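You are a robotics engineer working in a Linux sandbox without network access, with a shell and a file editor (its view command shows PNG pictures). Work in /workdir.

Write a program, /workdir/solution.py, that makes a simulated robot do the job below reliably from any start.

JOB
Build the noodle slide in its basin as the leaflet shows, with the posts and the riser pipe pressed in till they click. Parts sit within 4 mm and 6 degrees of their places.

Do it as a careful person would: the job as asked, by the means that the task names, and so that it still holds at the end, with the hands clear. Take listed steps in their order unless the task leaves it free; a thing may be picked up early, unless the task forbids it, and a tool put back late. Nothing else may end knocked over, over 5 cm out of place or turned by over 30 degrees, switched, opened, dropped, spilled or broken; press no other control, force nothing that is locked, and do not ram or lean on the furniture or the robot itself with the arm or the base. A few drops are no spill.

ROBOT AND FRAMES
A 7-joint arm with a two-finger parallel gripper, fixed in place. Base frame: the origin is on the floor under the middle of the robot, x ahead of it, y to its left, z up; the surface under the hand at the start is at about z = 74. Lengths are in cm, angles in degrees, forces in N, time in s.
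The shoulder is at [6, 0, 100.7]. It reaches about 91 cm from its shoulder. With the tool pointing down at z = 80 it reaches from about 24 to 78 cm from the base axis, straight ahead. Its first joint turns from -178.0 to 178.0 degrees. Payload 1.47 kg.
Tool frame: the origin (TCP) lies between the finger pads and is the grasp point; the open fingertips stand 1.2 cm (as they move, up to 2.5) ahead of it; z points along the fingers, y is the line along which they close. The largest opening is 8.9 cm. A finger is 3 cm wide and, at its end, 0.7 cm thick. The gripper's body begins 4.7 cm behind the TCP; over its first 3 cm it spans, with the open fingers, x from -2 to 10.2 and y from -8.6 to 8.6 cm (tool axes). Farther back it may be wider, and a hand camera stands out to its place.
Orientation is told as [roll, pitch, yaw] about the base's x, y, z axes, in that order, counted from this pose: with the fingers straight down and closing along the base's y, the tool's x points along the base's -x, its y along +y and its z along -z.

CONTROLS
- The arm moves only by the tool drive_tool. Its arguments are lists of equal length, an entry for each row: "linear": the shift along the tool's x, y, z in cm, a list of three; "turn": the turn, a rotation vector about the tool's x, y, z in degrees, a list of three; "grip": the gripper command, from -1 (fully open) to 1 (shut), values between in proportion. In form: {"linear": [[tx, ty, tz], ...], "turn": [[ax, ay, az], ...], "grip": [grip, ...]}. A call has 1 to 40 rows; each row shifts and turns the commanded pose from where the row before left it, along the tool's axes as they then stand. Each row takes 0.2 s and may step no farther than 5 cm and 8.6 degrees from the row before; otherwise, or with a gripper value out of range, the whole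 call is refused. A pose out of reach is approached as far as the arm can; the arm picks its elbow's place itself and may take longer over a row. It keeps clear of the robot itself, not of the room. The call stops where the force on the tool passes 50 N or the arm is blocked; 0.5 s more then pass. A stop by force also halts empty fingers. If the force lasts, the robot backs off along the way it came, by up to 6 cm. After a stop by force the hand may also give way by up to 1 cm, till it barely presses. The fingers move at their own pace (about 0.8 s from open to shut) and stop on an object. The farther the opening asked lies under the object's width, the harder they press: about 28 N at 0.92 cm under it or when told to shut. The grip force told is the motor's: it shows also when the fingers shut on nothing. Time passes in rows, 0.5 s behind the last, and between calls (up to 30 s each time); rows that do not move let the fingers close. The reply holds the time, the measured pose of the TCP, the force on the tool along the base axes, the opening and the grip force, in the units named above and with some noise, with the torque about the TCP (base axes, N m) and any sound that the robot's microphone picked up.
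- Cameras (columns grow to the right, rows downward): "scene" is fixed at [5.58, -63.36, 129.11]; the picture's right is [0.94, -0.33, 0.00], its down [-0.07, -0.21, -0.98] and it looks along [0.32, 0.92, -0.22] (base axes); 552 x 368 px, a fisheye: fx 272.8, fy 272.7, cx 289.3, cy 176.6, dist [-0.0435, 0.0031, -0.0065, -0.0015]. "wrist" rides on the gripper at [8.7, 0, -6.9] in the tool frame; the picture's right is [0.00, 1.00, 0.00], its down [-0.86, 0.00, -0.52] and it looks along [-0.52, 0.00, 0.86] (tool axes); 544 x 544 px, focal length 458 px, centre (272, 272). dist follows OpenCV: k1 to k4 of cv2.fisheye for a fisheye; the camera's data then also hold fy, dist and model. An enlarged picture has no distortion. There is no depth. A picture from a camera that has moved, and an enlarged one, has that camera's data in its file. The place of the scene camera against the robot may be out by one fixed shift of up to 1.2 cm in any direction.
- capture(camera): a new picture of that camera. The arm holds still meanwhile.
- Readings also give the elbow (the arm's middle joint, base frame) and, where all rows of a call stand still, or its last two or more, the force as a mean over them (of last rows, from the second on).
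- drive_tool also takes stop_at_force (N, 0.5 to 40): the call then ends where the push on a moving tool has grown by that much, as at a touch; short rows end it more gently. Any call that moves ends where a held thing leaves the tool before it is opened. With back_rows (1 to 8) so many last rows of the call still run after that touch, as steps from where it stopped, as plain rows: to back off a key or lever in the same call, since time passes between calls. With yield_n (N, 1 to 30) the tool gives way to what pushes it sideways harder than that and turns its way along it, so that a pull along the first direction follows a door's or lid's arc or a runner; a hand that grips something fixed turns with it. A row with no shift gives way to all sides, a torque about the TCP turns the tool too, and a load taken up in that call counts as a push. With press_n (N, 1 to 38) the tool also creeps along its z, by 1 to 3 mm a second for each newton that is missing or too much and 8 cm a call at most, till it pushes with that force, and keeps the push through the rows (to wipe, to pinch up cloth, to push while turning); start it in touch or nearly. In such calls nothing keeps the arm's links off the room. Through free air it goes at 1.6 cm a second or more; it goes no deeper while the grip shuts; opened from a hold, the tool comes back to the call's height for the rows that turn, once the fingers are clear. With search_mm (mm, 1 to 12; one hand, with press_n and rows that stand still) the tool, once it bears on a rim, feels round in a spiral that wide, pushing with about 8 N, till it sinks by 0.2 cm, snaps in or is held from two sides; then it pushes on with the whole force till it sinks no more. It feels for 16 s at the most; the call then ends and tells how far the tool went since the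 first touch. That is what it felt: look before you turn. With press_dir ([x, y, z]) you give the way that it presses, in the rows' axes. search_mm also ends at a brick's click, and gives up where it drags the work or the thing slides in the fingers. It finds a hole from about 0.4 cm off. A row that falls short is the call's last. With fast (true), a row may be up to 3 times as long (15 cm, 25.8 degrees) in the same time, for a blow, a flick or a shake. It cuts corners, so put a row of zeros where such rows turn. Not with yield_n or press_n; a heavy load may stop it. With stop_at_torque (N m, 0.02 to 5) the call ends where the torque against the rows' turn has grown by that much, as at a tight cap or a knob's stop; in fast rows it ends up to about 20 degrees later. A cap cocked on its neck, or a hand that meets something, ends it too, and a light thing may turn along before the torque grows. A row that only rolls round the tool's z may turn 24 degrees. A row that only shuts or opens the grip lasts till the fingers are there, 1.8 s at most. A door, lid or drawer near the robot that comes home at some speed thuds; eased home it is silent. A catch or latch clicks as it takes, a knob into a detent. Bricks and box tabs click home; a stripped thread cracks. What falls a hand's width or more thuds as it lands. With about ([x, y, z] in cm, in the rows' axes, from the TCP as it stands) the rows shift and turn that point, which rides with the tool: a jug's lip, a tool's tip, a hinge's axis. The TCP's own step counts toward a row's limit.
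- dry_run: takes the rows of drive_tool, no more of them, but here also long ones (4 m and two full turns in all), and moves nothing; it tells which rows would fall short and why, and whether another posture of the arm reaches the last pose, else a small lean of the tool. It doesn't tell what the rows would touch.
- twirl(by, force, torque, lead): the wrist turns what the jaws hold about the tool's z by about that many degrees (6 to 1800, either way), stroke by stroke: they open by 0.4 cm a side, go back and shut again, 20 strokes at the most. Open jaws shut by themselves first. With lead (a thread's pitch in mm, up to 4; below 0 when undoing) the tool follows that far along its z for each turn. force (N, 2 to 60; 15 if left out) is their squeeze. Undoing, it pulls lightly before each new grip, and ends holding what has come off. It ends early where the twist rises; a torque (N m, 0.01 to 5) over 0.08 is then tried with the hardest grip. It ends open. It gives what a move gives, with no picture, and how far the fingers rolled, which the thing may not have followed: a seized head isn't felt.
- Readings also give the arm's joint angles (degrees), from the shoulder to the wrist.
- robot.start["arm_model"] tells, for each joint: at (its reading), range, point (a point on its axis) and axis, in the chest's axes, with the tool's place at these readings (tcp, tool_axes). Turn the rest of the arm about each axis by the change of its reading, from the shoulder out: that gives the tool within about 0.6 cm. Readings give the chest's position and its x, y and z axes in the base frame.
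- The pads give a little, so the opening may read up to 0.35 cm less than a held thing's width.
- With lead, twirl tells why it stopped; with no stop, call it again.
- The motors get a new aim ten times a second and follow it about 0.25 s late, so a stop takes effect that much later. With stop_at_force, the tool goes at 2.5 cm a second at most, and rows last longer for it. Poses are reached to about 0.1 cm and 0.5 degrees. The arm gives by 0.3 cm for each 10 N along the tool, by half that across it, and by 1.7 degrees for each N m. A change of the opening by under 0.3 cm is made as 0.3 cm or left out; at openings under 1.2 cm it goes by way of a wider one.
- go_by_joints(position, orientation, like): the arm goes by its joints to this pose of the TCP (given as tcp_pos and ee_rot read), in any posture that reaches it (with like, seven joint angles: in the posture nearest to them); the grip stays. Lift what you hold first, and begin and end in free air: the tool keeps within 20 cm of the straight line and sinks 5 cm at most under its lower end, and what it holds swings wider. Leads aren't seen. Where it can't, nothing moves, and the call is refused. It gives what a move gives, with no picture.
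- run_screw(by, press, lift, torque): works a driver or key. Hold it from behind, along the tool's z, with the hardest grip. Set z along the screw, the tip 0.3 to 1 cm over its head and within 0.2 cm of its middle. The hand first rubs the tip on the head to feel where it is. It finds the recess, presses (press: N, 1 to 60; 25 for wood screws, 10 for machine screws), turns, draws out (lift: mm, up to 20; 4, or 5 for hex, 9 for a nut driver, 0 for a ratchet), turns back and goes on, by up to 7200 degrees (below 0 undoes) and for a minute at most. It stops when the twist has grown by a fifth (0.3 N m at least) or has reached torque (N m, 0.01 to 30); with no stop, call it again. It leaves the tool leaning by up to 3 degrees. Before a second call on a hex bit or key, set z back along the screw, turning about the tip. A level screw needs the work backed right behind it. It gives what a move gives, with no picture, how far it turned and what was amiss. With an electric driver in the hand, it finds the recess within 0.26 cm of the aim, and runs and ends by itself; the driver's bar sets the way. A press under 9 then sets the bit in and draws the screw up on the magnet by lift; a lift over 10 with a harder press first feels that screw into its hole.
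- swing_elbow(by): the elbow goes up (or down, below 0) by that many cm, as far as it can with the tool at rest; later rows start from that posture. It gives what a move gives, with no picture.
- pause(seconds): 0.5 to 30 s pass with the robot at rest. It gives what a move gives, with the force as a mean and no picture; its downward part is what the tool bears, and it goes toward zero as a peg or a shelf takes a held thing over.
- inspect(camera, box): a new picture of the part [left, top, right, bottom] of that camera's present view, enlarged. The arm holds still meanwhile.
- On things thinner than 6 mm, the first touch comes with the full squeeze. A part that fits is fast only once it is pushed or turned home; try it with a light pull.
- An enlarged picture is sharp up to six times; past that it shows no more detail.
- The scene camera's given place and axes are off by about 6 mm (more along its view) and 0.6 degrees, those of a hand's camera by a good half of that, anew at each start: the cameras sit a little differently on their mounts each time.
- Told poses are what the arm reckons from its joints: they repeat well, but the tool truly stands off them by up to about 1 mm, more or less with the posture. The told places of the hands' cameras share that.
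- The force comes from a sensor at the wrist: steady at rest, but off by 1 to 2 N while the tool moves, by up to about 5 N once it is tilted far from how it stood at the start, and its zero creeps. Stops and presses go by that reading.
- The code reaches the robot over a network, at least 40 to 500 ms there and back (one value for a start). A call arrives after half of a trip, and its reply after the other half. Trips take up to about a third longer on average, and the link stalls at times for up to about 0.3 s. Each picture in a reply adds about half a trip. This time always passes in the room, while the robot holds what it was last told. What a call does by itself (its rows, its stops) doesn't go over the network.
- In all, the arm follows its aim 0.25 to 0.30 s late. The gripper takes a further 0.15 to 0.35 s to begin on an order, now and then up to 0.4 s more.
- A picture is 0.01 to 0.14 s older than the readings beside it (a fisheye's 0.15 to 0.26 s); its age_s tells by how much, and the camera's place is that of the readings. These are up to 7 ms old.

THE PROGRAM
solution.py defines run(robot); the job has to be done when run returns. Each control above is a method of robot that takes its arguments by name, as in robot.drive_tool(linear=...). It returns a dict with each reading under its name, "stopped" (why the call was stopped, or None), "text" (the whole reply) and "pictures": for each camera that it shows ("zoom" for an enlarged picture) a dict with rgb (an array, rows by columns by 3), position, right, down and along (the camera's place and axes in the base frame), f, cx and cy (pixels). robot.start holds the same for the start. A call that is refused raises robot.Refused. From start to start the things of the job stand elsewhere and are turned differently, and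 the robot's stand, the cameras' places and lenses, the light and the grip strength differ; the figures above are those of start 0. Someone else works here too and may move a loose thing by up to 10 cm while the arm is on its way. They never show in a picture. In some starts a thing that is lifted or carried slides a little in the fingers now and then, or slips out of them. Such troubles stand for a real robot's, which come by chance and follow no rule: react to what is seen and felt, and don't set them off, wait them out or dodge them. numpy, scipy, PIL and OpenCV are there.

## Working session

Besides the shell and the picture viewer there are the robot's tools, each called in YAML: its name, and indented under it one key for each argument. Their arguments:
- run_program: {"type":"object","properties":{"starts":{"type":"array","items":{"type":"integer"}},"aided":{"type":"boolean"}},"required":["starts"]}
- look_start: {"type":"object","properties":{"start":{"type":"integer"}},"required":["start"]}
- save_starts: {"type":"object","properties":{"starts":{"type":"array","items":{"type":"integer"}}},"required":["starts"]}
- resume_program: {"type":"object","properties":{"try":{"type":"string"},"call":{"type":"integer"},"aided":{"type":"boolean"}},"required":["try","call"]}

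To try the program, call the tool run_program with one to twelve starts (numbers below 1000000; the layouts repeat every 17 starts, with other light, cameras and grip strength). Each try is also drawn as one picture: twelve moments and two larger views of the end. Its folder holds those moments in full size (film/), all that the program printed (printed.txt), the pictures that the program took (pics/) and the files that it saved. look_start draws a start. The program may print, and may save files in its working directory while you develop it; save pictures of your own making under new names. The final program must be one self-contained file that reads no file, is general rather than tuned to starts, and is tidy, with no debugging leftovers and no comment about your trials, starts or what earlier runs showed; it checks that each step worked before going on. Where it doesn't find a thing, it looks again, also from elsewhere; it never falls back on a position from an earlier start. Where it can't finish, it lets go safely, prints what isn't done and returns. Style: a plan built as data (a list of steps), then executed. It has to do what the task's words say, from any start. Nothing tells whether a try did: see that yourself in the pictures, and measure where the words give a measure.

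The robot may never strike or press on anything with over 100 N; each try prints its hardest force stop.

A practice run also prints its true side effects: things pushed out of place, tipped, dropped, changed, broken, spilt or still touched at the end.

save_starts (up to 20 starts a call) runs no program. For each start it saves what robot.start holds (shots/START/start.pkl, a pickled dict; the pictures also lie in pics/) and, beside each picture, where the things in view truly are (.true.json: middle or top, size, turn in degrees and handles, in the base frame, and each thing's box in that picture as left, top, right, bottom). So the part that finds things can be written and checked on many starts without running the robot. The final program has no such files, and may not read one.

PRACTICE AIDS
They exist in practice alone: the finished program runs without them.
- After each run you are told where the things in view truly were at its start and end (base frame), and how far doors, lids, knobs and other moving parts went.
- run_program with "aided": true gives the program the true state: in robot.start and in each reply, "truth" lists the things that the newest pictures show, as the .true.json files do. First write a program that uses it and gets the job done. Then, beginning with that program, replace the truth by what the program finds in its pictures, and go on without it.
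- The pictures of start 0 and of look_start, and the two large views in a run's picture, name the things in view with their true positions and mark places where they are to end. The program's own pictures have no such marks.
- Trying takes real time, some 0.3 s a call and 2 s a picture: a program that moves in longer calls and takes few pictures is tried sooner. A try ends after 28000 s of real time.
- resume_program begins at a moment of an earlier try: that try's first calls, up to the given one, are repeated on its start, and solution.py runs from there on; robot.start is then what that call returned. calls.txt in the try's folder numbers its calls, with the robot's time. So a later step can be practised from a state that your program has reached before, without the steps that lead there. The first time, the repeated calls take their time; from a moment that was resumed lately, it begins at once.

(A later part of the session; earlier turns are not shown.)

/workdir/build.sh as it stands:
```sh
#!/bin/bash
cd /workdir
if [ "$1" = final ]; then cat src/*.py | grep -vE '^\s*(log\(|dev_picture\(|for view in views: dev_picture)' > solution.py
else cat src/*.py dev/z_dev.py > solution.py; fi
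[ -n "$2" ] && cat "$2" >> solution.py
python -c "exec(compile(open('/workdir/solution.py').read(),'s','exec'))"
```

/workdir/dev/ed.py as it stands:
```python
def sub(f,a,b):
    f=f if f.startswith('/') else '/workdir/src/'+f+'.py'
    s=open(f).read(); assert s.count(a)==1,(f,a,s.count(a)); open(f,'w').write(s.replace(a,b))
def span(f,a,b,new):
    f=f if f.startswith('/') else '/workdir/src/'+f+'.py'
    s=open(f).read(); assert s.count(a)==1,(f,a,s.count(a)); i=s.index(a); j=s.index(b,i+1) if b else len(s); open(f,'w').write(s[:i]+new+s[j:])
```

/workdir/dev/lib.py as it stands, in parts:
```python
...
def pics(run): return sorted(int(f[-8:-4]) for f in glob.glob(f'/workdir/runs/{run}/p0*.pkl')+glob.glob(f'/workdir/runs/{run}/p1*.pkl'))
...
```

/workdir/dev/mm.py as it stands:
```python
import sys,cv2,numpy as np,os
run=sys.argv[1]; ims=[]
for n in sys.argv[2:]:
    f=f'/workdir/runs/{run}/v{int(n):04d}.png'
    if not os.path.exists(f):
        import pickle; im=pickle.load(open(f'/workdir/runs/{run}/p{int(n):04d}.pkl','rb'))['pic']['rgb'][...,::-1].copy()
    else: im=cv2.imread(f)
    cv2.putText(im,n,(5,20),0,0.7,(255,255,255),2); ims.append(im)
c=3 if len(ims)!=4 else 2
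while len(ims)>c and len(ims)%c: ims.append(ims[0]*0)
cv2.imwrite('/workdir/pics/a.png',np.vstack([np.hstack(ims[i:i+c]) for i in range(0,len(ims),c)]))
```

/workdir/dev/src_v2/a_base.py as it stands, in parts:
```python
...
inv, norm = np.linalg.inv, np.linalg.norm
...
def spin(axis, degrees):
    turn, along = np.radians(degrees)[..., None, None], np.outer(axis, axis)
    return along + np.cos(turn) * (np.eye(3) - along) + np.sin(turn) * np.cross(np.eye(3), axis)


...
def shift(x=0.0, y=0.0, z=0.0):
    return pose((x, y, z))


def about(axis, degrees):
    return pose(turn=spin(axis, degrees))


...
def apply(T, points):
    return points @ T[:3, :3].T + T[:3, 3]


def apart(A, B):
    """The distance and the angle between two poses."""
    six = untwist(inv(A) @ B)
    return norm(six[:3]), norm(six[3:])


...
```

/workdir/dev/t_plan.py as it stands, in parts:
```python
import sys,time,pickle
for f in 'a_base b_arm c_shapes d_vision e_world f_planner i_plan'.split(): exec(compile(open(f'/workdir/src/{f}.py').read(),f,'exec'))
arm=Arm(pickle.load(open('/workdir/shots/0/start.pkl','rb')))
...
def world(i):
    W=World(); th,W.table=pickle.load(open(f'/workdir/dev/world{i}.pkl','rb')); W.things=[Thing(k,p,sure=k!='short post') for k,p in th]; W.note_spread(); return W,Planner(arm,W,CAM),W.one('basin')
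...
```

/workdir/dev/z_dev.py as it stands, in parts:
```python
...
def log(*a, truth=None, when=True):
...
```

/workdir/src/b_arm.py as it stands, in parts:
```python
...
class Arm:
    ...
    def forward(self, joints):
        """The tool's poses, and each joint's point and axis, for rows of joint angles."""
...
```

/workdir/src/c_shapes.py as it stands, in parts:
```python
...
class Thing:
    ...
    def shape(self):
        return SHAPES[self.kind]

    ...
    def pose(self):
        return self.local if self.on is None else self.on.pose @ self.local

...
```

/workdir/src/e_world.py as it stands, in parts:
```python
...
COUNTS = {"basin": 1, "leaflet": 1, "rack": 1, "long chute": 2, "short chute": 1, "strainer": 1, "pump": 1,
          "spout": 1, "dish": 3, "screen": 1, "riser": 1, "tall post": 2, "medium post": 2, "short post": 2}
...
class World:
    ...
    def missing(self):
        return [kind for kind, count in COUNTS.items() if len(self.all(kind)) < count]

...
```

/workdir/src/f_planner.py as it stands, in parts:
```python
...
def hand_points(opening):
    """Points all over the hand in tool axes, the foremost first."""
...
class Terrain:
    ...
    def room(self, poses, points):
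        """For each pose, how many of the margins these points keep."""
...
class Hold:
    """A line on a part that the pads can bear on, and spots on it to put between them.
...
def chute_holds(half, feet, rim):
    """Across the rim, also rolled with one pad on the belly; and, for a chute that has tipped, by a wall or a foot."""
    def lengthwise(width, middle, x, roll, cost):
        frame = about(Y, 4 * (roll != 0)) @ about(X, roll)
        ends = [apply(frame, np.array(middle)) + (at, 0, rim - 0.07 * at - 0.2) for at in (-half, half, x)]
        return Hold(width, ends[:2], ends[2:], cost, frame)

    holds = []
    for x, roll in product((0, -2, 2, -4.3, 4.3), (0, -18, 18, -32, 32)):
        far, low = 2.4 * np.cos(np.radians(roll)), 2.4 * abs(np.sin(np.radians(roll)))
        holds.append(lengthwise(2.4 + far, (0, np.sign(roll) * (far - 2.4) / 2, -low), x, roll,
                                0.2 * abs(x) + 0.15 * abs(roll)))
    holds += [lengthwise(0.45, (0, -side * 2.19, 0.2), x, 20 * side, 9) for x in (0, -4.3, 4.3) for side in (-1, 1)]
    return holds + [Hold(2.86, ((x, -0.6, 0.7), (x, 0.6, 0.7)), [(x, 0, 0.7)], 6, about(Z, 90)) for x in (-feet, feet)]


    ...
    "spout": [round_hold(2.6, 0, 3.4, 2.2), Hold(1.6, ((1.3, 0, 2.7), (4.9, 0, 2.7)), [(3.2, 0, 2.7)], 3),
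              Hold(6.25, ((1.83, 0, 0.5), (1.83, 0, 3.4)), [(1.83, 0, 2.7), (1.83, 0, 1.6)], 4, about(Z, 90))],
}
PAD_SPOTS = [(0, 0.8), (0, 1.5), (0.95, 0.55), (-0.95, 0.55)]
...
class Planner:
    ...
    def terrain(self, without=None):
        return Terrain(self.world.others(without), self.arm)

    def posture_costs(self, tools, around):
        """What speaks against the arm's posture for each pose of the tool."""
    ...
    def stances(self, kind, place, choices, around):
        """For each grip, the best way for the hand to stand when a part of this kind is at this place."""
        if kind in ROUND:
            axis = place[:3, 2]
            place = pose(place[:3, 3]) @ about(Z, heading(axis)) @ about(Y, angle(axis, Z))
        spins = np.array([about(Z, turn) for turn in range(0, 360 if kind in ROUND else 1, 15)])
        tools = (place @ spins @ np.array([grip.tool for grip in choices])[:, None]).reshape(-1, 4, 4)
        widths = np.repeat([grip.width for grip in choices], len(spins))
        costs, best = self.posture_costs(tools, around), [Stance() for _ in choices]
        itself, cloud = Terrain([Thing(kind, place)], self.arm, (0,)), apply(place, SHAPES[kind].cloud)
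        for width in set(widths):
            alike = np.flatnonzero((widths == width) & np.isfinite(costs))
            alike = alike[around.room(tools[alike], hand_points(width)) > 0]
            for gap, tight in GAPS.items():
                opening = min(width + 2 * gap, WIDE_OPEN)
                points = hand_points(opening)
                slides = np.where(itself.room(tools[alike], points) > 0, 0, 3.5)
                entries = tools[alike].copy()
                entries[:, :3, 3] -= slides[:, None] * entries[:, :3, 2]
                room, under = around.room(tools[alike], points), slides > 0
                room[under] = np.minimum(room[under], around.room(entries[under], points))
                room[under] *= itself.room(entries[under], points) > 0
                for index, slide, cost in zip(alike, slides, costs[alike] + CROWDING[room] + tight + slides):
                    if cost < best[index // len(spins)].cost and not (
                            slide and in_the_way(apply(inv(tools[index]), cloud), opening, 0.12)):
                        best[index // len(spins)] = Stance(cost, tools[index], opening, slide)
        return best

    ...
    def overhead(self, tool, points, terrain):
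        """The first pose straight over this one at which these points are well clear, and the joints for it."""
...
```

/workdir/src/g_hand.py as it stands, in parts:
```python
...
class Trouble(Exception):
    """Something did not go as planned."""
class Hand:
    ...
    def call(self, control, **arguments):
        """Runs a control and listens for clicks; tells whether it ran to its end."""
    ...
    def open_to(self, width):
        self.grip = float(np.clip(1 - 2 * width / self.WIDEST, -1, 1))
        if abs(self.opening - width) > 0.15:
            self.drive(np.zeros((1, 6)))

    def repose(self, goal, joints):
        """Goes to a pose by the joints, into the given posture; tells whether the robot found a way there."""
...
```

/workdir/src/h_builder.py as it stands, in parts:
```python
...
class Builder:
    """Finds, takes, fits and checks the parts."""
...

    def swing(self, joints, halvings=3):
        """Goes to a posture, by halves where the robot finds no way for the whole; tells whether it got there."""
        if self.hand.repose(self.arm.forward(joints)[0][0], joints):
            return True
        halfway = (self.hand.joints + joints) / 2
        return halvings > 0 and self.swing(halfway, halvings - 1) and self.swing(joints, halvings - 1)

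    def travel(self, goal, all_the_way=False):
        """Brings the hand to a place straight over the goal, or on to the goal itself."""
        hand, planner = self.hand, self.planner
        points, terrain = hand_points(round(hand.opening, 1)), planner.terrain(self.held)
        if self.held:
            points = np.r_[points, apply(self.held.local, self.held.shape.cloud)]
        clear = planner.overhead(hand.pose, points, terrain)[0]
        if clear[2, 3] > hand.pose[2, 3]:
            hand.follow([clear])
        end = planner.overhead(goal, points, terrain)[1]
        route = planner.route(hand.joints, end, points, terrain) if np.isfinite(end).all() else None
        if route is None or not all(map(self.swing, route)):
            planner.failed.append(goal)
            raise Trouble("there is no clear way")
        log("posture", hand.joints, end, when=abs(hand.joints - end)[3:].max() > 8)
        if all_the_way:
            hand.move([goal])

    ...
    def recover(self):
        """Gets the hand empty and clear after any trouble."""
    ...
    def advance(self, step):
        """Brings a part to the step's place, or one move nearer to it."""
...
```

```bash
cd /workdir && cat > /tmp/e.py <<'EOF'
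from ed import *
sub('f_planner','''                room[under] *= itself.room(entries[under], points) > 0
''','''                room[under] *= itself.room(entries[under], points) > 0
                under &= room > 0
                room[under] *= np.isfinite(self.posture_costs(entries[under], around))
''')
sub('f_planner','''    holds += [lengthwise(0.45, (0, -side * 2.19, 0.2), x, 20 * side, 9) for x in (0, -4.3, 4.3) for side in (-1, 1)]
    return holds + [Hold(2.86, ((x, -0.6, 0.7), (x, 0.6, 0.7)), [(x, 0, 0.7)], 6, about(Z, 90)) for x in (-feet, feet)]
''','''    ends = (1.6 - half, half - 1.6)
    holds += [lengthwise(4.8, (0, 0, 0), x, 0, 6) for x in ends]
    holds += [lengthwise(0.45, (0, -side * 2.19, 0.2), x, 20 * side, 9 + 4 * (x in ends))
              for x in (0, -4.3, 4.3, *ends) for side in (-1, 1)]
    for x, turn in product((-feet, feet), (90, 60, 120)):
        across = 0.6 * spin(Z, turn)[:, 0]
        holds.append(Hold(2.86, ((x, 0, 0.7) - across, (x, 0, 0.7) + across), [(x, 0, 0.7)], 6, about(Z, turn)))
    return holds
''')
sub('f_planner','''[(1.83, 0, 2.7), (1.83, 0, 1.6)], 4, about(Z, 90))],
''','''[(1.83, 0, 2.7), (1.83, 0, 1.6)], 4, about(Z, 90)),
              Hold(3.6, ((0, -1.1, 1.8), (0, 1.1, 1.8)), [(0, 0, 1.8)], 4, about(X, 90))],
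''')
span('h_builder','''    def swing(self''','''    def travel(''','''    def swing(self, joints, halvings=3):
        """Goes to a posture, by halves where the robot finds no way for the whole; tells whether it got there."""
        hand, goal = self.hand, self.arm.forward(joints)[0][0]
        if hand.repose(goal, joints):
            return True
        if not halvings:
            return hand.follow([goal], 2) and apart(hand.pose, goal)[0] < 1
        return self.swing((hand.joints + joints) / 2, halvings - 1) and self.swing(joints, halvings - 1)

''')
EOF
PYTHONPATH=dev python /tmp/e.py; export OMP_NUM_THREADS=1 OPENBLAS_NUM_THREADS=1; (python dev/t_drop.py 5,104,117,119, 0 > /tmp/d0.txt 2>&1 &) ; python dev/t_drop.py 158,170,153,159, 0; sleep 5; cat /tmp/d0.txt
cat > dev/x_drop.py <<'EOF'

# ---- stress test: the fingers open on purpose soon after a lift
_travel, _take = Builder.travel, Builder.take
DROP = dict(rng=None, now=False, seen=[])
def take(self, part, way):
    _take(self, part, way)
    DROP['rng'] = DROP['rng'] or np.random.default_rng(int(abs(self.hand.robot.start['pictures']['wrist']['rgb'].sum())))
    key = len(self.done)
    DROP['now'] = key not in DROP['seen'] and DROP['rng'].random() < CHANCE.get(part.kind, 0)
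    DROP['seen'].append(key)
def travel(self, goal, all_the_way=False):
    if self.held and DROP['now']:
        DROP['now'] = False; hand = self.hand; far = DROP['rng'].uniform(0, 20)
        points = np.r_[hand_points(round(hand.opening, 1)), apply(self.held.local, self.held.shape.cloud)]
        clear = self.planner.overhead(hand.pose, points, self.planner.terrain(self.held))[0]
        up = min(far, clear[2, 3] - hand.pose[2, 3]); hand.follow([shift(z=up) @ hand.pose])
        way = (goal - hand.pose)[:3, 3] * [1, 1, 0]; way *= min((far - up) / 2, 7) / norm(way)
        log('DROP', self.held.kind, up + 3.5, norm(way))
        hand.open_to(hand.opening + 0.5) if norm(way) < 1 else None
        hand.grip = 1 - 2 * min(hand.opening + 1.0, 8.8) / 8.89
        try: hand.follow([pose(way + 1e-3) @ hand.pose], 2); hand.call('pause', seconds=1); hand.open_to(0)
        except Trouble: pass
        raise Trouble('dropped on purpose')
    _travel(self, goal, all_the_way)
Builder.take, Builder.travel = take, travel
_follow = Builder.follow
def follow(self, plan):
    self.world_skip = []
    for k, step in enumerate(plan):
        if step.kind not in CHANCE: continue
        for attempt in range(8):
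            try: self.advance(step)
            except Trouble as trouble:
                log("TROUBLE", str(trouble), self.hand.reading["text"]); self.recover()
            if step in self.done: break
        else:
            log('GAVE UP', step.kind); print('GAVE UP', step.kind)
            if step.kind in self.world.missing(): COUNTS[step.kind] -= 1
            if step.kind == 'pump' or step.kind == 'screen': CHANCE.pop('riser', 0)
Builder.follow = follow
EOF
cat dev/x_drop.py > /tmp/x.py; echo 'CHANCE = {"screen": 0.5, "pump": 0.3, "strainer": 0.6, "medium post": 1, "riser": 1, "tall post": 0.7}' >> /tmp/x.py; ./build.sh dev /tmp/x.py
```

```text
158 w 7 spout 90 28 w3.6 take 2/45 put 2/45 stage90 7s > 12 w6.2 take 2/45 put 3/45 0s
170 w 13 long chute 77 40 w2.9 take 1/2 put 0/2 stage77 21s > 23 w0.5 take 11/57s put 2/20 20s
153 w 11 long chute 77 29 w0.5 take 12/59s put 2/27 15s
159 w 14 long chute 180 59 w4.8 take 1/0 put 0/0 stage180 18s > 48 w2.9 take 2/45 put 7/58 stage77 18s > 24 w0.5 take 12/57s put 2/20 14s
5 w 11 long chute 77 25 w0.5 take 12/62s put 2/39 21s
104 w 11 short chute 77 FAIL [69. 59. 76.] take inf blockers []
117 w 2 short chute 77 FAIL [71. 57. 76.] take inf blockers []
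119 w 7 spout 90 35 w3.6 take 2/45 put 2/45 stage90 6s > 18 w6.2 take 1/30 put 3/60 stage0 6s > 2 w2.6 take 0/0 put 1/0 0s
```

run_program:
  starts: [0,2,5,7,12,13]
  aided: true

```text
start 0: the program ran to its end; ended at 778 s after 474 calls; force stops 0; side effects: none; picture: runs/023_start0/film.png
truly, at the start (base frame, cm): noodle basin middle [47.8, -0.1, 76.1], turned -171.0 degrees; long chute middle [34.0, 54.3, 76.7], turned -98.0 degrees; short chute middle [69.4, 38.0, 76.5], turned 26.0 degrees; long chute middle [60.2, 52.2, 76.7], turned 1.0 degrees; relish dish middle [33.9, 36.3, 75.6], turned 174.0 degrees; relish dish middle [59.3, 24.9, 75.6], turned 68.0 degrees; relish dish middle [41.6, 32.2, 75.6], turned 61.0 degrees; pump screen middle [34.5, -40.8, 75.8], turned 75.0 degrees; water pump middle [47.1, -32.5, 77.6], turned 145.0 degrees; pump spout middle [39.9, 21.0, 75.8], turned -73.0 degrees; noodle strainer middle [42.8, -22.4, 76.2], turned -85.0 degrees; short post middle [33.9, -24.9, 75.0], turned -165.0 degrees; short post middle [33.3, -32.5, 75.0], turned -41.0 degrees; medium post middle [60.7, -35.5, 80.0], turned -77.0 degrees; medium post middle [63.1, -22.2, 80.0], turned -77.0 degrees; tall post middle [64.2, -27.1, 82.3], turned -77.0 degrees
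truly, at the end (base frame, cm): noodle basin middle [47.8, -0.1, 76.1], turned -171.0 degrees; long chute middle [34.0, 54.3, 76.7], turned -98.0 degrees; short chute middle [69.4, 38.0, 76.5], turned 26.0 degrees; long chute middle [60.2, 52.2, 76.7], turned 1.0 degrees; relish dish middle [33.9, 36.3, 75.6], turned 174.0 degrees; relish dish middle [59.3, 24.9, 75.6], turned 68.0 degrees; relish dish middle [41.6, 32.2, 75.6], turned 61.0 degrees; pump screen middle [62.2, -5.0, 76.6], turned -145.0 degrees; water pump middle [62.2, -5.0, 78.4], turned -166.0 degrees; pump spout middle [39.9, 21.0, 75.8], turned -73.0 degrees; noodle strainer middle [58.0, 7.6, 77.0], turned -132.0 degrees; short post middle [33.9, -24.9, 75.0], turned -165.0 degrees; short post middle [33.3, -32.5, 75.0], turned -41.0 degrees; medium post middle [37.0, -7.4, 80.1], turned 67.0 degrees; medium post middle [35.9, -0.7, 80.1], turned -99.0 degrees; tall post middle [54.6, -6.2, 82.3], turned -50.0 degrees
Not done: step 2 (screen), step 4 (dish), step 4 (dish), step 4 (dish), step 5 (short post), step 5 (short post), step 8 (long chute), step 9 (short chute), step 10 (long chute), step 11 (spout)
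VERIFY 0.21 cm 0.0 deg dish MISSING dish MISSING dish MISSING long chute MISSING short chute MISSING long chute MISSING spout MISSING

start 2: the program ran to its end; ended at 1234 s after 822 calls; force stops 0; side effects: somen post mid0 on the floor; picture: runs/023_start2/film.png
truly, at the start (base frame, cm): noodle basin middle [47.1, 16.8, 76.1], turned -88.0 degrees; long chute middle [44.2, 39.1, 76.7], turned -180.0 degrees; short chute middle [67.9, 55.4, 76.5], turned -178.0 degrees; long chute middle [53.6, 47.0, 76.7], turned -178.0 degrees; relish dish middle [45.9, 54.5, 75.6], turned -57.0 degrees; relish dish middle [56.2, 65.5, 75.6], turned -2.0 degrees; relish dish middle [29.5, 30.0, 75.6], turned -98.0 degrees; pump screen middle [32.0, -13.7, 75.8], turned 32.0 degrees; water pump middle [36.9, -35.3, 77.6], turned -66.0 degrees; pump spout middle [38.3, 68.5, 75.8], turned -39.0 degrees; noodle strainer middle [43.9, -9.5, 76.2], turned -80.0 degrees; short post middle [43.4, -18.7, 75.0], turned 82.0 degrees; short post middle [70.9, -9.7, 75.0], turned 165.0 degrees; medium post middle [53.6, -18.2, 80.0], turned -90.0 degrees; medium post middle [58.8, -5.7, 80.0], turned -90.0 degrees; tall post middle [58.8, -10.7, 82.3], turned -90.0 degrees
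truly, at the end (base frame, cm): noodle basin middle [47.1, 16.8, 76.1], turned -88.0 degrees; long chute middle [44.2, 39.1, 76.7], turned -180.0 degrees; short chute middle [67.9, 55.4, 76.5], turned -178.0 degrees; long chute middle [53.6, 47.0, 76.7], turned -178.0 degrees; relish dish middle [45.9, 54.5, 75.6], turned -57.0 degrees; relish dish middle [56.2, 65.5, 75.6], turned -2.0 degrees; relish dish middle [29.5, 30.0, 75.6], turned -98.0 degrees; pump screen middle [53.8, 30.5, 76.6], turned 11.0 degrees; water pump middle [53.8, 30.6, 78.4], turned 52.0 degrees; pump spout middle [38.3, 68.5, 75.8], turned -39.0 degrees; noodle strainer middle [40.6, 27.8, 77.0], turned 102.0 degrees; medium post middle [-51.6, -47.0, 1.0], turned 6.0 degrees; medium post middle [53.0, 5.1, 80.1], turned -172.0 degrees; tall post middle [54.3, 11.8, 82.3], turned -145.0 degrees; tall post middle [53.9, 22.8, 82.3], turned -49.0 degrees; riser pipe middle [53.8, 30.6, 88.7], turned 32.0 degrees
GAVE UP medium post
Not done: step 4 (dish), step 4 (dish), step 4 (dish), step 5 (short post), step 5 (short post), step 6 (medium post), step 8 (long chute), step 9 (short chute), step 10 (long chute), step 11 (spout)
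VERIFY 0.19 cm 0.0 deg dish MISSING dish MISSING dish MISSING long chute MISSING short chute MISSING long chute MISSING spout MISSING

start 5: the program ran to its end; ended at 1377 s after 755 calls; force stops 0; side effects: somen post high1 on the floor; picture: runs/023_start5/film.png
truly, at the start (base frame, cm): noodle basin middle [51.0, 4.8, 76.1], turned -94.0 degrees; long chute middle [44.0, 29.8, 76.7], turned -8.0 degrees; short chute middle [53.7, 45.5, 76.5], turned 180.0 degrees; long chute middle [49.1, 38.1, 76.7], turned 178.0 degrees; relish dish middle [32.4, 41.1, 75.6], turned -133.0 degrees; relish dish middle [27.9, 31.5, 75.6], turned 119.0 degrees; relish dish middle [53.6, 56.6, 75.6], turned 31.0 degrees; pump screen middle [38.8, -33.4, 75.8], turned 146.0 degrees; water pump middle [64.8, -46.8, 77.6], turned -152.0 degrees; pump spout middle [40.3, 53.6, 75.8], turned -164.0 degrees; noodle strainer middle [36.8, -22.8, 76.2], turned -5.0 degrees; short post middle [72.3, -36.4, 75.0], turned -150.0 degrees; short post middle [47.5, -43.3, 75.0], turned -39.0 degrees; medium post middle [54.4, -31.3, 80.0], turned -101.0 degrees; medium post middle [61.9, -20.0, 80.0], turned -101.0 degrees; tall post middle [60.9, -24.9, 82.3], turned -101.0 degrees
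truly, at the end (base frame, cm): noodle basin middle [51.1, 4.8, 76.1], turned -94.0 degrees; long chute middle [44.0, 29.8, 76.7], turned -8.0 degrees; short chute middle [53.7, 45.5, 76.5], turned 180.0 degrees; long chute middle [49.1, 38.1, 76.7], turned 178.0 degrees; relish dish middle [32.4, 41.1, 75.6], turned -133.0 degrees; relish dish middle [27.9, 31.5, 75.6], turned 119.0 degrees; relish dish middle [53.6, 56.6, 75.6], turned 31.0 degrees; pump screen middle [59.1, 17.8, 76.6], turned 171.0 degrees; water pump middle [59.2, 17.8, 78.4], turned -115.0 degrees; pump spout middle [40.3, 53.6, 75.8], turned -164.0 degrees; noodle strainer middle [45.7, 16.5, 77.0], turned 113.0 degrees; short post middle [72.3, -36.4, 75.0], turned -150.0 degrees; short post middle [47.5, -43.3, 75.0], turned -39.0 degrees; medium post middle [55.7, -7.3, 80.1], turned -112.0 degrees; tall post middle [58.5, 10.1, 82.3], turned -141.0 degrees; riser pipe middle [59.2, 17.8, 88.7], turned 9.0 degrees
GAVE UP medium post
GAVE UP tall post
Not done: step 2 (screen), step 4 (dish), step 4 (dish), step 4 (dish), step 5 (short post), step 5 (short post), step 6 (medium post), step 7 (tall post), step 8 (long chute), step 9 (short chute), step 10 (long chute), step 11 (spout)
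VERIFY 0.18 cm 0.0 deg dish MISSING dish MISSING dish MISSING long chute MISSING short chute MISSING long chute MISSING spout MISSING

start 7: the program ran to its end; ended at 744 s after 437 calls; force stops 0; side effects: none; picture: runs/023_start7/film.png
truly, at the start (base frame, cm): noodle basin middle [46.5, 20.5, 76.1], turned -79.0 degrees; long chute middle [44.4, 45.2, 76.7], turned -179.0 degrees; short chute middle [37.4, 67.3, 76.5], turned 148.0 degrees; long chute middle [44.7, 52.9, 76.7], turned -176.0 degrees; relish dish middle [25.6, 35.8, 75.6], turned -149.0 degrees; relish dish middle [24.7, 65.4, 75.6], turned -78.0 degrees; relish dish middle [21.5, 54.2, 75.6], turned 35.0 degrees; pump screen middle [31.6, -21.5, 75.8], turned -45.0 degrees; water pump middle [70.1, -20.7, 77.6], turned 38.0 degrees; pump spout middle [54.9, 63.4, 75.8], turned 165.0 degrees; noodle strainer middle [38.7, -8.9, 76.2], turned -88.0 degrees; short post middle [42.3, -28.1, 75.0], turned -32.0 degrees; short post middle [60.9, -7.3, 75.0], turned 155.0 degrees; medium post middle [48.1, -17.5, 80.0], turned -90.0 degrees; medium post middle [53.3, -5.0, 80.0], turned -90.0 degrees; tall post middle [53.3, -10.0, 82.3], turned -90.0 degrees
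truly, at the end (base frame, cm): noodle basin middle [46.5, 20.4, 76.1], turned -79.0 degrees; long chute middle [44.4, 45.2, 76.7], turned -179.0 degrees; short chute middle [37.4, 67.3, 76.5], turned 148.0 degrees; long chute middle [44.7, 52.9, 76.7], turned -176.0 degrees; relish dish middle [25.6, 35.8, 75.6], turned -149.0 degrees; relish dish middle [24.7, 65.4, 75.6], turned -78.0 degrees; relish dish middle [21.5, 54.2, 75.6], turned 35.0 degrees; pump screen middle [50.7, 35.1, 76.6], turned 84.0 degrees; water pump middle [50.7, 35.1, 78.4], turned 99.0 degrees; pump spout middle [54.9, 63.4, 75.8], turned 165.0 degrees; noodle strainer middle [38.3, 30.1, 77.0], turned 79.0 degrees; short post middle [42.3, -28.1, 75.0], turned -32.0 degrees; short post middle [63.4, -3.8, 75.0], turned -138.0 degrees; medium post middle [54.2, 9.9, 80.1], turned -70.0 degrees; tall post middle [54.4, 16.7, 82.3], turned -36.0 degrees; tall post middle [52.3, 27.5, 82.3], turned -30.0 degrees
Not done: step 4 (dish), step 4 (dish), step 4 (dish), step 5 (short post), step 5 (short post), step 8 (long chute), step 9 (short chute), step 10 (long chute), step 11 (spout)
VERIFY 0.16 cm 0.0 deg dish MISSING dish MISSING dish MISSING long chute MISSING short chute MISSING long chute MISSING spout MISSING

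start 12: the program ran to its end; ended at 822 s after 463 calls; force stops 0; side effects: none; picture: runs/023_start12/film.png
truly, at the start (base frame, cm): noodle basin middle [51.6, 20.5, 76.1], turned -94.0 degrees; long chute middle [61.0, 46.0, 76.7], turned 176.0 degrees; short chute middle [64.6, 64.7, 76.5], turned 89.0 degrees; long chute middle [43.1, 64.6, 76.7], turned -16.0 degrees; relish dish middle [30.2, 20.7, 75.6], turned 48.0 degrees; relish dish middle [27.9, 30.1, 75.6], turned -87.0 degrees; relish dish middle [37.7, 46.0, 75.6], turned -134.0 degrees; pump screen middle [42.2, -18.5, 75.8], turned -158.0 degrees; water pump middle [30.3, 0.2, 77.6], turned -78.0 degrees; pump spout middle [30.9, 38.2, 75.8], turned -165.0 degrees; noodle strainer middle [41.4, -6.0, 76.2], turned -94.0 degrees; short post middle [55.7, -31.9, 75.0], turned -151.0 degrees; short post middle [47.4, -17.8, 75.0], turned 164.0 degrees; medium post middle [53.1, -17.9, 80.0], turned -79.0 degrees; medium post middle [55.9, -4.7, 80.0], turned -79.0 degrees; tall post middle [56.8, -9.6, 82.3], turned -79.0 degrees
truly, at the end (base frame, cm): noodle basin middle [51.4, 20.2, 76.1], turned -95.0 degrees; long chute middle [61.0, 46.0, 76.7], turned 176.0 degrees; short chute middle [64.6, 64.7, 76.5], turned 89.0 degrees; long chute middle [43.1, 64.6, 76.7], turned -16.0 degrees; relish dish middle [30.2, 20.7, 75.6], turned 48.0 degrees; relish dish middle [27.9, 30.1, 75.6], turned -87.0 degrees; relish dish middle [37.7, 46.0, 75.6], turned -134.0 degrees; pump screen middle [59.4, 33.1, 76.6], turned -110.0 degrees; water pump middle [59.4, 33.1, 78.4], turned -50.0 degrees; pump spout middle [30.9, 38.2, 75.8], turned -165.0 degrees; noodle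 strainer middle [46.2, 32.0, 77.0], turned 27.0 degrees; short post middle [47.0, -17.7, 75.0], turned 164.0 degrees; medium post middle [49.0, 8.6, 80.1], turned 58.0 degrees; medium post middle [55.8, 8.0, 80.1], turned -166.0 degrees; tall post middle [57.9, 14.4, 82.3], turned -32.0 degrees; tall post middle [58.8, 25.4, 82.3], turned -58.0 degrees
Not done: step 4 (dish), step 4 (dish), step 4 (dish), step 5 (short post), step 5 (short post), step 8 (long chute), step 9 (short chute), step 10 (long chute), step 11 (spout)
VERIFY 0.17 cm 0.0 deg dish MISSING dish MISSING dish MISSING long chute MISSING short chute MISSING long chute MISSING spout MISSING

start 13: the program ran to its end; ended at 783 s after 474 calls; force stops 0; side effects: none; picture: runs/023_start13/film.png
truly, at the start (base frame, cm): noodle basin middle [44.4, 15.9, 76.1], turned -91.0 degrees; long chute middle [49.1, 39.8, 76.7], turned 176.0 degrees; short chute middle [44.5, 66.0, 76.5], turned 175.0 degrees; long chute middle [45.3, 48.8, 76.7], turned -178.0 degrees; relish dish middle [38.8, 56.8, 75.6], turned 115.0 degrees; relish dish middle [25.0, 23.6, 75.6], turned -111.0 degrees; relish dish middle [27.9, 45.1, 75.6], turned 1.0 degrees; pump screen middle [59.2, -35.5, 75.8], turned 62.0 degrees; water pump middle [30.9, -25.3, 77.6], turned 62.0 degrees; pump spout middle [30.0, 61.9, 75.8], turned -101.0 degrees; noodle strainer middle [31.0, -15.7, 76.2], turned -4.0 degrees; short post middle [59.8, -5.4, 75.4], turned 73.0 degrees; short post middle [28.0, -4.2, 75.0], turned -15.0 degrees; medium post middle [48.0, -19.4, 80.0], turned -108.0 degrees; medium post middle [56.9, -9.2, 80.0], turned -108.0 degrees; tall post middle [55.3, -13.9, 82.3],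 turned -108.0 degrees
truly, at the end (base frame, cm): noodle basin middle [44.4, 15.9, 76.1], turned -91.0 degrees; long chute middle [49.1, 39.8, 76.7], turned 176.0 degrees; short chute middle [44.5, 66.0, 76.5], turned 175.0 degrees; long chute middle [45.3, 48.8, 76.7], turned -178.0 degrees; relish dish middle [38.8, 56.8, 75.6], turned 115.0 degrees; relish dish middle [25.0, 23.6, 75.6], turned -111.0 degrees; relish dish middle [27.9, 45.1, 75.6], turned 1.0 degrees; pump screen middle [51.6, 29.4, 76.6], turned 54.0 degrees; water pump middle [51.6, 29.4, 78.4], turned 144.0 degrees; pump spout middle [30.0, 61.9, 75.8], turned -101.0 degrees; noodle strainer middle [38.4, 27.2, 77.0], turned 137.0 degrees; short post middle [59.6, -5.3, 75.4], turned 112.0 degrees; short post middle [28.0, -4.2, 75.0], turned -15.0 degrees; medium post middle [51.4, -17.5, 75.8], turned -16.0 degrees; medium post middle [49.8, 4.1, 80.1], turned -176.0 degrees; tall post middle [51.4, 10.7, 82.3], turned 149.0 degrees
GAVE UP medium post
Not done: step 4 (dish), step 4 (dish), step 4 (dish), step 5 (short post), step 5 (short post), step 6 (medium post), step 8 (long chute), step 9 (short chute), step 10 (long chute), step 11 (spout)
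VERIFY 0.15 cm 0.0 deg dish MISSING dish MISSING dish MISSING long chute MISSING short chute MISSING long chute MISSING spout MISSING
```

```bash
cd /workdir; for s in 0 2 5 7 12 13; do echo "== $s"; grep -E "DROP|TROUBLE|STEP|GAVE|searched \[|refused" runs/023_start$s/log.txt | grep -v "on purpose" | sed 's/ F: .*//' | cut -c1-100 | awk '{$2="";printf "%s; ", $0}'; echo; done
```

```text
== 0
#43  STEP strainer 2.33 0.60 0 goal; #53  DROP strainer 5.70 0.00; #70  searched []; #73  STEP strainer 2.26 0.60 0 goal; #98  STEP screen 3.91 0.85 0 goal; #108  DROP screen 9.38 0.00; #125  searched []; #128  STEP screen 3.96 0.85 1 goal; #153  STEP pump 2.38 2.50 0 goal; #163  TROUBLE it slipped out of the fingers; #176  searched []; #179  STEP pump 2.38 2.50 0 goal; #205  STEP medium post 1.93 2.00 15 goal; #215  DROP medium post 9.50 4.50; #232  searched []; #238  STEP medium post 6.89 2.00 45 goal; #253  refused go_by_joints it found no way there; nothing moved (-3.6 9 -3.4 130 91.6 -35.6 -43.; #273  STEP medium post 1.72 2.00 14 goal; #282  DROP medium post 9.50 4.56; #299  searched []; #302  STEP medium post 1.46 2.00 16 goal; #332  STEP riser 1.52 1.60 15 goal; #358  STEP tall post 1.77 2.00 15 goal; #368  DROP tall post 3.73 0.00; #385  searched []; #389  STEP tall post 1.77 2.00 15 goal; #418  STEP tall post 1.03 2.00 0 goal; #427  DROP tall post 7.86 0.00; #445  searched []; #452  STEP tall post 1.21 2.00 6 goal; 
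== 2
#44  STEP strainer 2.26 0.60 0 goal; #69  STEP screen 3.98 0.85 0 goal; #79  DROP screen 9.50 0.13; #96  searched []; #99  STEP screen 3.98 0.85 0 goal; #128  STEP pump 2.38 2.50 0 goal; #138  DROP pump 4.19 0.00; #155  searched []; #158  STEP pump 2.38 2.50 0 goal; #185  STEP medium post 1.81 2.00 15 goal; #195  DROP medium post 9.50 1.20; #255  searched ['medium post']; #258  STEP medium post 1.60 2.00 15 goal; #324  searched ['medium post']; #369  searched ['medium post']; #414  searched ['medium post']; #459  searched ['medium post']; #504  searched ['medium post']; #549  searched ['medium post']; #593  searched ['medium post']; #638  searched ['medium post']; #638  GAVE UP medium post; #642  STEP riser 1.23 1.60 0 goal; #652  DROP riser 9.50 3.53; #668  searched []; #674  STEP riser 4.46 1.60 40 goal; #704  STEP tall post 1.69 2.00 15 goal; #714  DROP tall post 5.73 0.00; #731  searched []; #735  STEP tall post 1.70 2.00 15 goal; #763  STEP tall post 1.03 2.00 0 goal; #772  DROP tall post 9.50 1.17; #788  searched []; #794  STEP tall post 5.12 2.00 19 goal; #807  refused go_by_joints it found no way there; nothing moved (3.6 8.9 -0.8 120.5 -15.5 25.6; 
== 5
#42  STEP strainer 2.21 0.60 0 goal; #68  STEP screen 4.57 0.85 0 goal; #97  STEP pump 2.62 2.50 15 goal; #123  STEP medium post 1.80 2.00 15 goal; #133  DROP medium post 4.53 0.00; #150  searched []; #153  STEP medium post 1.80 2.00 15 goal; #178  STEP medium post 1.60 2.00 15 goal; #187  DROP medium post 9.50 1.99; #204  searched []; #213  TROUBLE there is no way to take the medium post; #226  searched []; #235  TROUBLE there is no way to take the medium post; #248  searched []; #257  TROUBLE there is no way to take the medium post; #270  searched []; #270  GAVE UP medium post; #274  STEP riser 1.23 1.60 0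 goal; #302  STEP tall post 1.77 2.00 15 goal; #312  DROP tall post 9.50 3.86; #373  searched ['tall post']; #377  STEP tall post 1.54 2.00 16 goal; #442  searched ['tall post']; #487  searched ['tall post']; #531  searched ['tall post']; #576  searched ['tall post']; #621  searched ['tall post']; #665  searched ['tall post']; #710  searched ['tall post']; #755  searched ['tall post']; #755  GAVE UP tall post; 
== 7
#43  STEP strainer 2.22 0.60 0 goal; #70  STEP screen 4.57 0.85 0 goal; #99  STEP pump 2.38 2.50 0 goal; #106  TROUBLE the fingers missed the pump; #112  TROUBLE things are not where they were; #124  searched []; #127  STEP pump 2.38 2.50 0 goal; #152  STEP medium post 1.81 2.00 15 goal; #162  DROP medium post 7.86 0.00; #179  searched []; #182  STEP medium post 1.81 2.00 15 goal; #209  STEP medium post 1.62 2.00 15 goal; #218  DROP medium post 7.77 0.00; #236  searched []; #239  STEP medium post 1.58 2.00 15 goal; #264  STEP riser 1.22 1.60 0 goal; #273  DROP riser 8.39 0.00; #290  searched []; #294  STEP riser 1.23 1.60 0 goal; #321  STEP tall post 1.78 2.00 15 goal; #331  DROP tall post 7.69 0.00; #348  searched []; #352  STEP tall post 1.78 2.00 15 goal; #378  STEP tall post 1.03 2.00 0 goal; #387  DROP tall post 9.50 3.85; #403  searched []; #409  STEP tall post 8.21 2.00 30 goal; #423  refused go_by_joints it found no way there; nothing moved (23.5 10.6 0.9 107.5 58 -1.5 -2.; 
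== 12
#43  STEP strainer 2.21 0.60 0 goal; #68  STEP screen 4.77 0.85 0 goal; #96  STEP pump 2.38 2.50 0 goal; #106  DROP pump 3.88 0.00; #123  searched []; #126  STEP pump 2.38 2.50 0 goal; #151  STEP medium post 1.92 2.00 15 goal; #161  DROP medium post 9.50 1.67; #177  searched []; #180  STEP medium post 1.64 2.00 15 goal; #213  STEP medium post 7.85 2.00 57 goal; #225  DROP medium post 17.00 0.22; #245  searched []; #252  STEP medium post 7.98 2.00 47 goal; #280  TROUBLE the medium post does not click; #288  STEP medium post 18.51 2.00 60 stage 90; #320  STEP medium post 6.59 2.00 45 goal; #353  STEP riser 1.23 1.60 0 goal; #363  DROP riser 9.50 0.97; #380  searched []; #384  STEP riser 1.23 1.60 0 goal; #413  STEP tall post 1.77 2.00 15 goal; #440  STEP tall post 1.03 2.00 0 goal; 
== 13
#44  STEP strainer 2.21 0.60 0 goal; #73  STEP screen 3.93 0.85 0 goal; #101  STEP pump 2.38 2.50 0 goal; #111  DROP pump 5.34 0.00; #128  searched []; #131  STEP pump 2.38 2.50 0 goal; #156  STEP medium post 1.78 2.00 15 goal; #166  DROP medium post 9.50 0.46; #183  searched []; #186  STEP medium post 1.57 2.00 15 goal; #214  TROUBLE there is no way to take the medium post; #229  searched []; #236  TROUBLE there is no way to take the medium post; #252  searched []; #259  TROUBLE there is no way to take the medium post; #275  searched []; #282  TROUBLE there is no way to take the medium post; #298  searched []; #298  GAVE UP medium post; #302  STEP riser 1.24 1.60 0 goal; #312  DROP riser 5.14 0.00; #329  searched []; #333  STEP riser 1.25 1.60 0 goal; #359  STEP tall post 1.78 2.00 15 goal; #369  DROP tall post 7.90 0.00; #387  searched []; #391  STEP tall post 1.80 2.00 15 goal; #417  STEP tall post 1.03 2.00 0 goal; #426  DROP tall post 9.50 6.43; #442  searched []; #448  STEP tall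 post 5.78 2.00 17 goal; 
```

```bash
cd /workdir && for s in 0 5; do echo == $s; grep -E "check screen" runs/023_start$s/log.txt | cut -c1-200; done; echo; awk '{n=substr($1,2)+0} n>=187 && n<=213' runs/023_start5/log.txt | cut -c1-180; echo;  awk '{n=substr($1,2)+0} n>=166 && n<=214' runs/023_start13/log.txt | cut -c1-180; echo; awk '{n=substr($1,2)+0} n>=97 && n<=127' runs/023_start7/log.txt | cut -c1-180
```

```text
== 0
#149 248s check screen (-0.02 -0.11 0.08 0.17 -0.14 1.34) [s0.8 c1.00 e0.44 k0.07] [s0.8 c1.00 e0.73 k0.08] TRUE-EST (-0.05 0.19 0.1) tilt 0
#176 283s check screen (0.01 0.37 0.21 0.5 0.18 0.19) [s0.8 c1.00 e0.69 k0.15] [s0.8 c1.00 e0.88 k0.11] TRUE-EST (-0.05 0.19 0.1) tilt 0
#299 482s check screen (-0.41 -0.56 0.06 -2.63 2.2 -0.32) [s0.4 c0.82 e0.61 k0.40] [s0.4 c0.85 e0.73 k0.45] TRUE-EST (0.06 0.5 0.1) tilt 0
== 5
#90 180s check screen (-0.01 0.06 0.03 -0.26 0.17 0.63) [s0.8 c1.00 e0.47 k0.12] [s0.8 c1.00 e0.63 k0.11] TRUE-EST (0.18 0.19 0.1) tilt 0
#150 295s check screen (-0.04 0.04 0.09 -0.29 -0.45 -0.02) [s0.5 c0.92 e0.69 k0.00] [s0.5 c0.90 e0.73 k0.00] TRUE-EST (0.12 0.19 0.1) tilt 0
#226 448s check screen (0.06 -0.07 -0.01 -1.25 -0.57 -0.03) [s0.4 c0.94 e0.69 k0.04] [s0.4 c0.95 e0.70 k0.13] TRUE-EST (0.08 0.15 0.1) tilt 0
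#248 494s check screen (-0.01 -0.04 0.03 -0.28 -0.46 0.04) [s0.4 c0.91 e0.63 k0.01] [s0.4 c0.91 e0.68 k0.08] TRUE-EST (0.08 0.15 0.1) tilt 0
#270 539s check screen (-0.04 0 0.03 -0.28 0.14 0.01) [s0.4 c0.94 e0.67 k0.04] [s0.4 c0.92 e0.70 k0.10] TRUE-EST (0.08 0.15 0.1) tilt 0
#352 690s check screen (-0.02 -0.11 -0.3 -2.28 -0.77 -0.03) [s0.7 c0.58 e0.65 k0.42] [s0.7 c0.71 e0.78 k0.48] TRUE-EST (0.13 0.2 0.1) tilt 0
#373 729s check screen (-0.06 0.06 -0.18 -0.19 0.27 -0.13) [s0.4 c0.91 e0.52 k0.40] [s0.4 c0.93 e0.63 k0.47] TRUE-EST (0.13 0.2 0.1) tilt 0
#422 821s check screen (0.1 0.06 -0.43 -1.18 -1.08 0.17) [s0.5 c0.63 e0.64 k0.44] [s0.5 c0.72 e0.78 k0.46] TRUE-EST (0.21 0.14 0.1) tilt 0

#187 371s DROP medium post 9.50 1.99
#190 377s TROUBLE dropped on purpose F: [0.4, 0.5, -0.2] | mean force: [0.4, 0.72, 0.07] | w: 0.0
#204 402s match medium post (57.4 -15.1 75) 90.00 [s1.0 c0.96 e0.78 k1.00] TRUE-EST (0.1 0.1 0) tilt 90
#204 402s match medium post (57.4 -15.1 74.9) 90.07 [s1.0 c0.98 e0.83 k1.00] TRUE-EST (0.1 0.1 0.1) tilt 90
#204 402s update leaflet (-0.1 0 0) [s0.5 c0.81 e0.57 k0.55]
#204 402s searched []
#213 421s update medium post (-0.03 0 -0.01) [s1.0 c0.98 e0.88 k1.00] TRUE-EST (0.13 0.1 0.11) tilt 90
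#213 421s TROUBLE there is no way to take the medium post F: [0.6, 0.7, 0.3] | w: 8.75

#166 268s DROP medium post 9.50 0.46
#170 273s TROUBLE dropped on purpose F: [0.1, 0.5, -0.1] | mean force: [0.37, 0.3, -0.17] | w: 0.0
#183 289s match medium post (51.98 -16.44 75) 90.00 [s1.0 c0.98 e0.65 k0.93] TRUE-EST (-0.18 0.04 0.8) tilt 90
#183 289s match medium post (51.94 -16.42 75.73) 89.92 [s1.0 c1.00 e0.80 k0.97] TRUE-EST (-0.14 0.02 0.07) tilt 90
#183 289s update short post (-0.3 -0.45 0.13) [s1.0 c0.95 e0.79 k0.99] TRUE-EST (-0.19 0.05 0.27) tilt 100
#183 289s check screen (-0.05 0.16 0.12 0.78 -0.54 -0.07) [s0.5 c0.99 e0.56 k0.00] [s0.5 c0.95 e0.75 k0.00] TRUE-EST (-0.02 -0.03 0.1) tilt 0
#183 289s searched []
#186 296s update medium post (-0.08 0.01 0) [s0.9 c0.99 e0.82 k0.62] TRUE-EST (-0.01 -0.07 -0.05) tilt 0
#186 296s STEP medium post 1.57 2.00 15 goal
#190 304s update medium post (0.01 0.07 0) [s0.9 c0.98 e0.71 k0.58] TRUE-EST (-0.02 -0.14 -0.05) tilt 0
#194 311s gripped medium post 2.00 F: [-0.1, 0.3, 0.0] | mean force: [0.13, 0.4, -0.06] | w: 1.99
#198 316s basin (0 -0.03 0.02) [s0.4 c0.99 e0.85 k1.00] TRUE-EST (-0.07 -0.08 0.03) tilt 0 dyaw -0.5
#198 316s held (-0.12 -0.07 0.16 -0.25 -0.04 0.33) [s1.0 c0.89 e0.83 k0.86] TRUE-EST (0 -0.06 0.11) tilt 1
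#200 320s basin (0.03 -0.02 0.03) [s0.3 c0.98 e0.73 k1.00] TRUE-EST (-0.05 -0.06 0.03) tilt 0 dyaw -0.6
#200 320s held (-0.03 0.04 0 0.09 0.21 0.17) [s1.0 c0.99 e0.82 k0.99] TRUE-EST (-0.03 0.01 0.17) tilt 0
#204 326s lowered (0.05 0.01 2.07) F: [0.0, 0.1, 0.1] | w: 1.99 | stopped in row 12: touch
#205 330s searched (0.07 -0.02 -0.02) F: [-2.0, -0.8, 1.4] | mean force: [-1.32, -0.71, 7.27] | w: 1.99 | the tool went since the first touch: [-0.03, 0.0, -2.08] | heard: snap | s
#214 341s update medium post (-0.02 -0.08 0.1) [s1.0 c1.00 e0.78 k0.99] TRUE-EST (-0.12 0.1 -0.03) tilt 90
#214 341s TROUBLE there is no way to take the medium post F: [0.4, 1.1, -0.2] | w: 4.37

#99 164s update pump (-0.02 -0.02 0) [s1.0 c0.98 e0.86 k0.86] TRUE-EST (0 0.02 -0.05) tilt 0
#99 164s STEP pump 2.38 2.50 0 goal
#103 169s update pump (-0.02 0 0) [s1.0 c0.97 e0.81 k0.73] TRUE-EST (0.02 0.02 -0.05) tilt 0
#106 174s gripped pump 2.50 F: [0.0, -0.1, -0.1] | mean force: [0.06, -0.09, -0.09] | w: 0.0
#106 174s TROUBLE the fingers missed the pump F: [0.0, -0.1, -0.1] | mean force: [0.06, -0.09, -0.09] | w: 0.0
#112 184s update pump (0.02 0.03 0) [s1.0 c0.06 e0.18 k0.00] TRUE-EST (-6.31 -0.11 -0.05) tilt 0
#112 184s TROUBLE things are not where they were F: [0.5, 0.1, 0.3] | w: 4.83
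#124 203s match pump (63.84 -20.78 77.65) 0.00 [s1.0 c0.96 e0.78 k0.99] TRUE-EST (-0.04 -0.02 -0.05) tilt 0
#124 203s match pump (63.89 -22.17 76.37) 90.00 [s1.0 c0.68 e0.29 k0.43] TRUE-EST (-0.09 1.37 1.23) tilt 0
#124 203s match pump (63.84 -20.78 77.65) 0.09 [s1.0 c0.97 e0.77 k0.99] TRUE-EST (-0.04 -0.02 -0.05) tilt 0
#124 203s searched []
#127 210s update pump (0.04 -0.02 0) [s1.0 c0.99 e0.90 k0.92] TRUE-EST (-0.08 0 -0.05) tilt 0
#127 210s STEP pump 2.38 2.50 0 goal
```

```bash
cd /workdir && python dev/mm.py 023_start13 211 214 && cp pics/a.png pics/b.png && python - <<'EOF'
import sys; sys.argv=['x']
exec(open('/workdir/dev/lib.py').read())
print([n for n in pics('023_start5') if 190<n<215],[n for n in pics('023_start13') if 200<n<220])
EOF
```

```text
[198, 201, 204, 208, 213] [208, 211, 214]
```

```bash
cd /workdir && python dev/mm.py 023_start5 204 208 213 && python - <<'EOF'
import cv2,numpy as np
a=cv2.imread('/workdir/pics/a.png'); b=cv2.imread('/workdir/pics/b.png'); b=np.hstack([b,b[:,:544]*0]); cv2.imwrite('/workdir/pics/a.png',np.vstack([a,b]))
EOF
```

```text
(no output)
```

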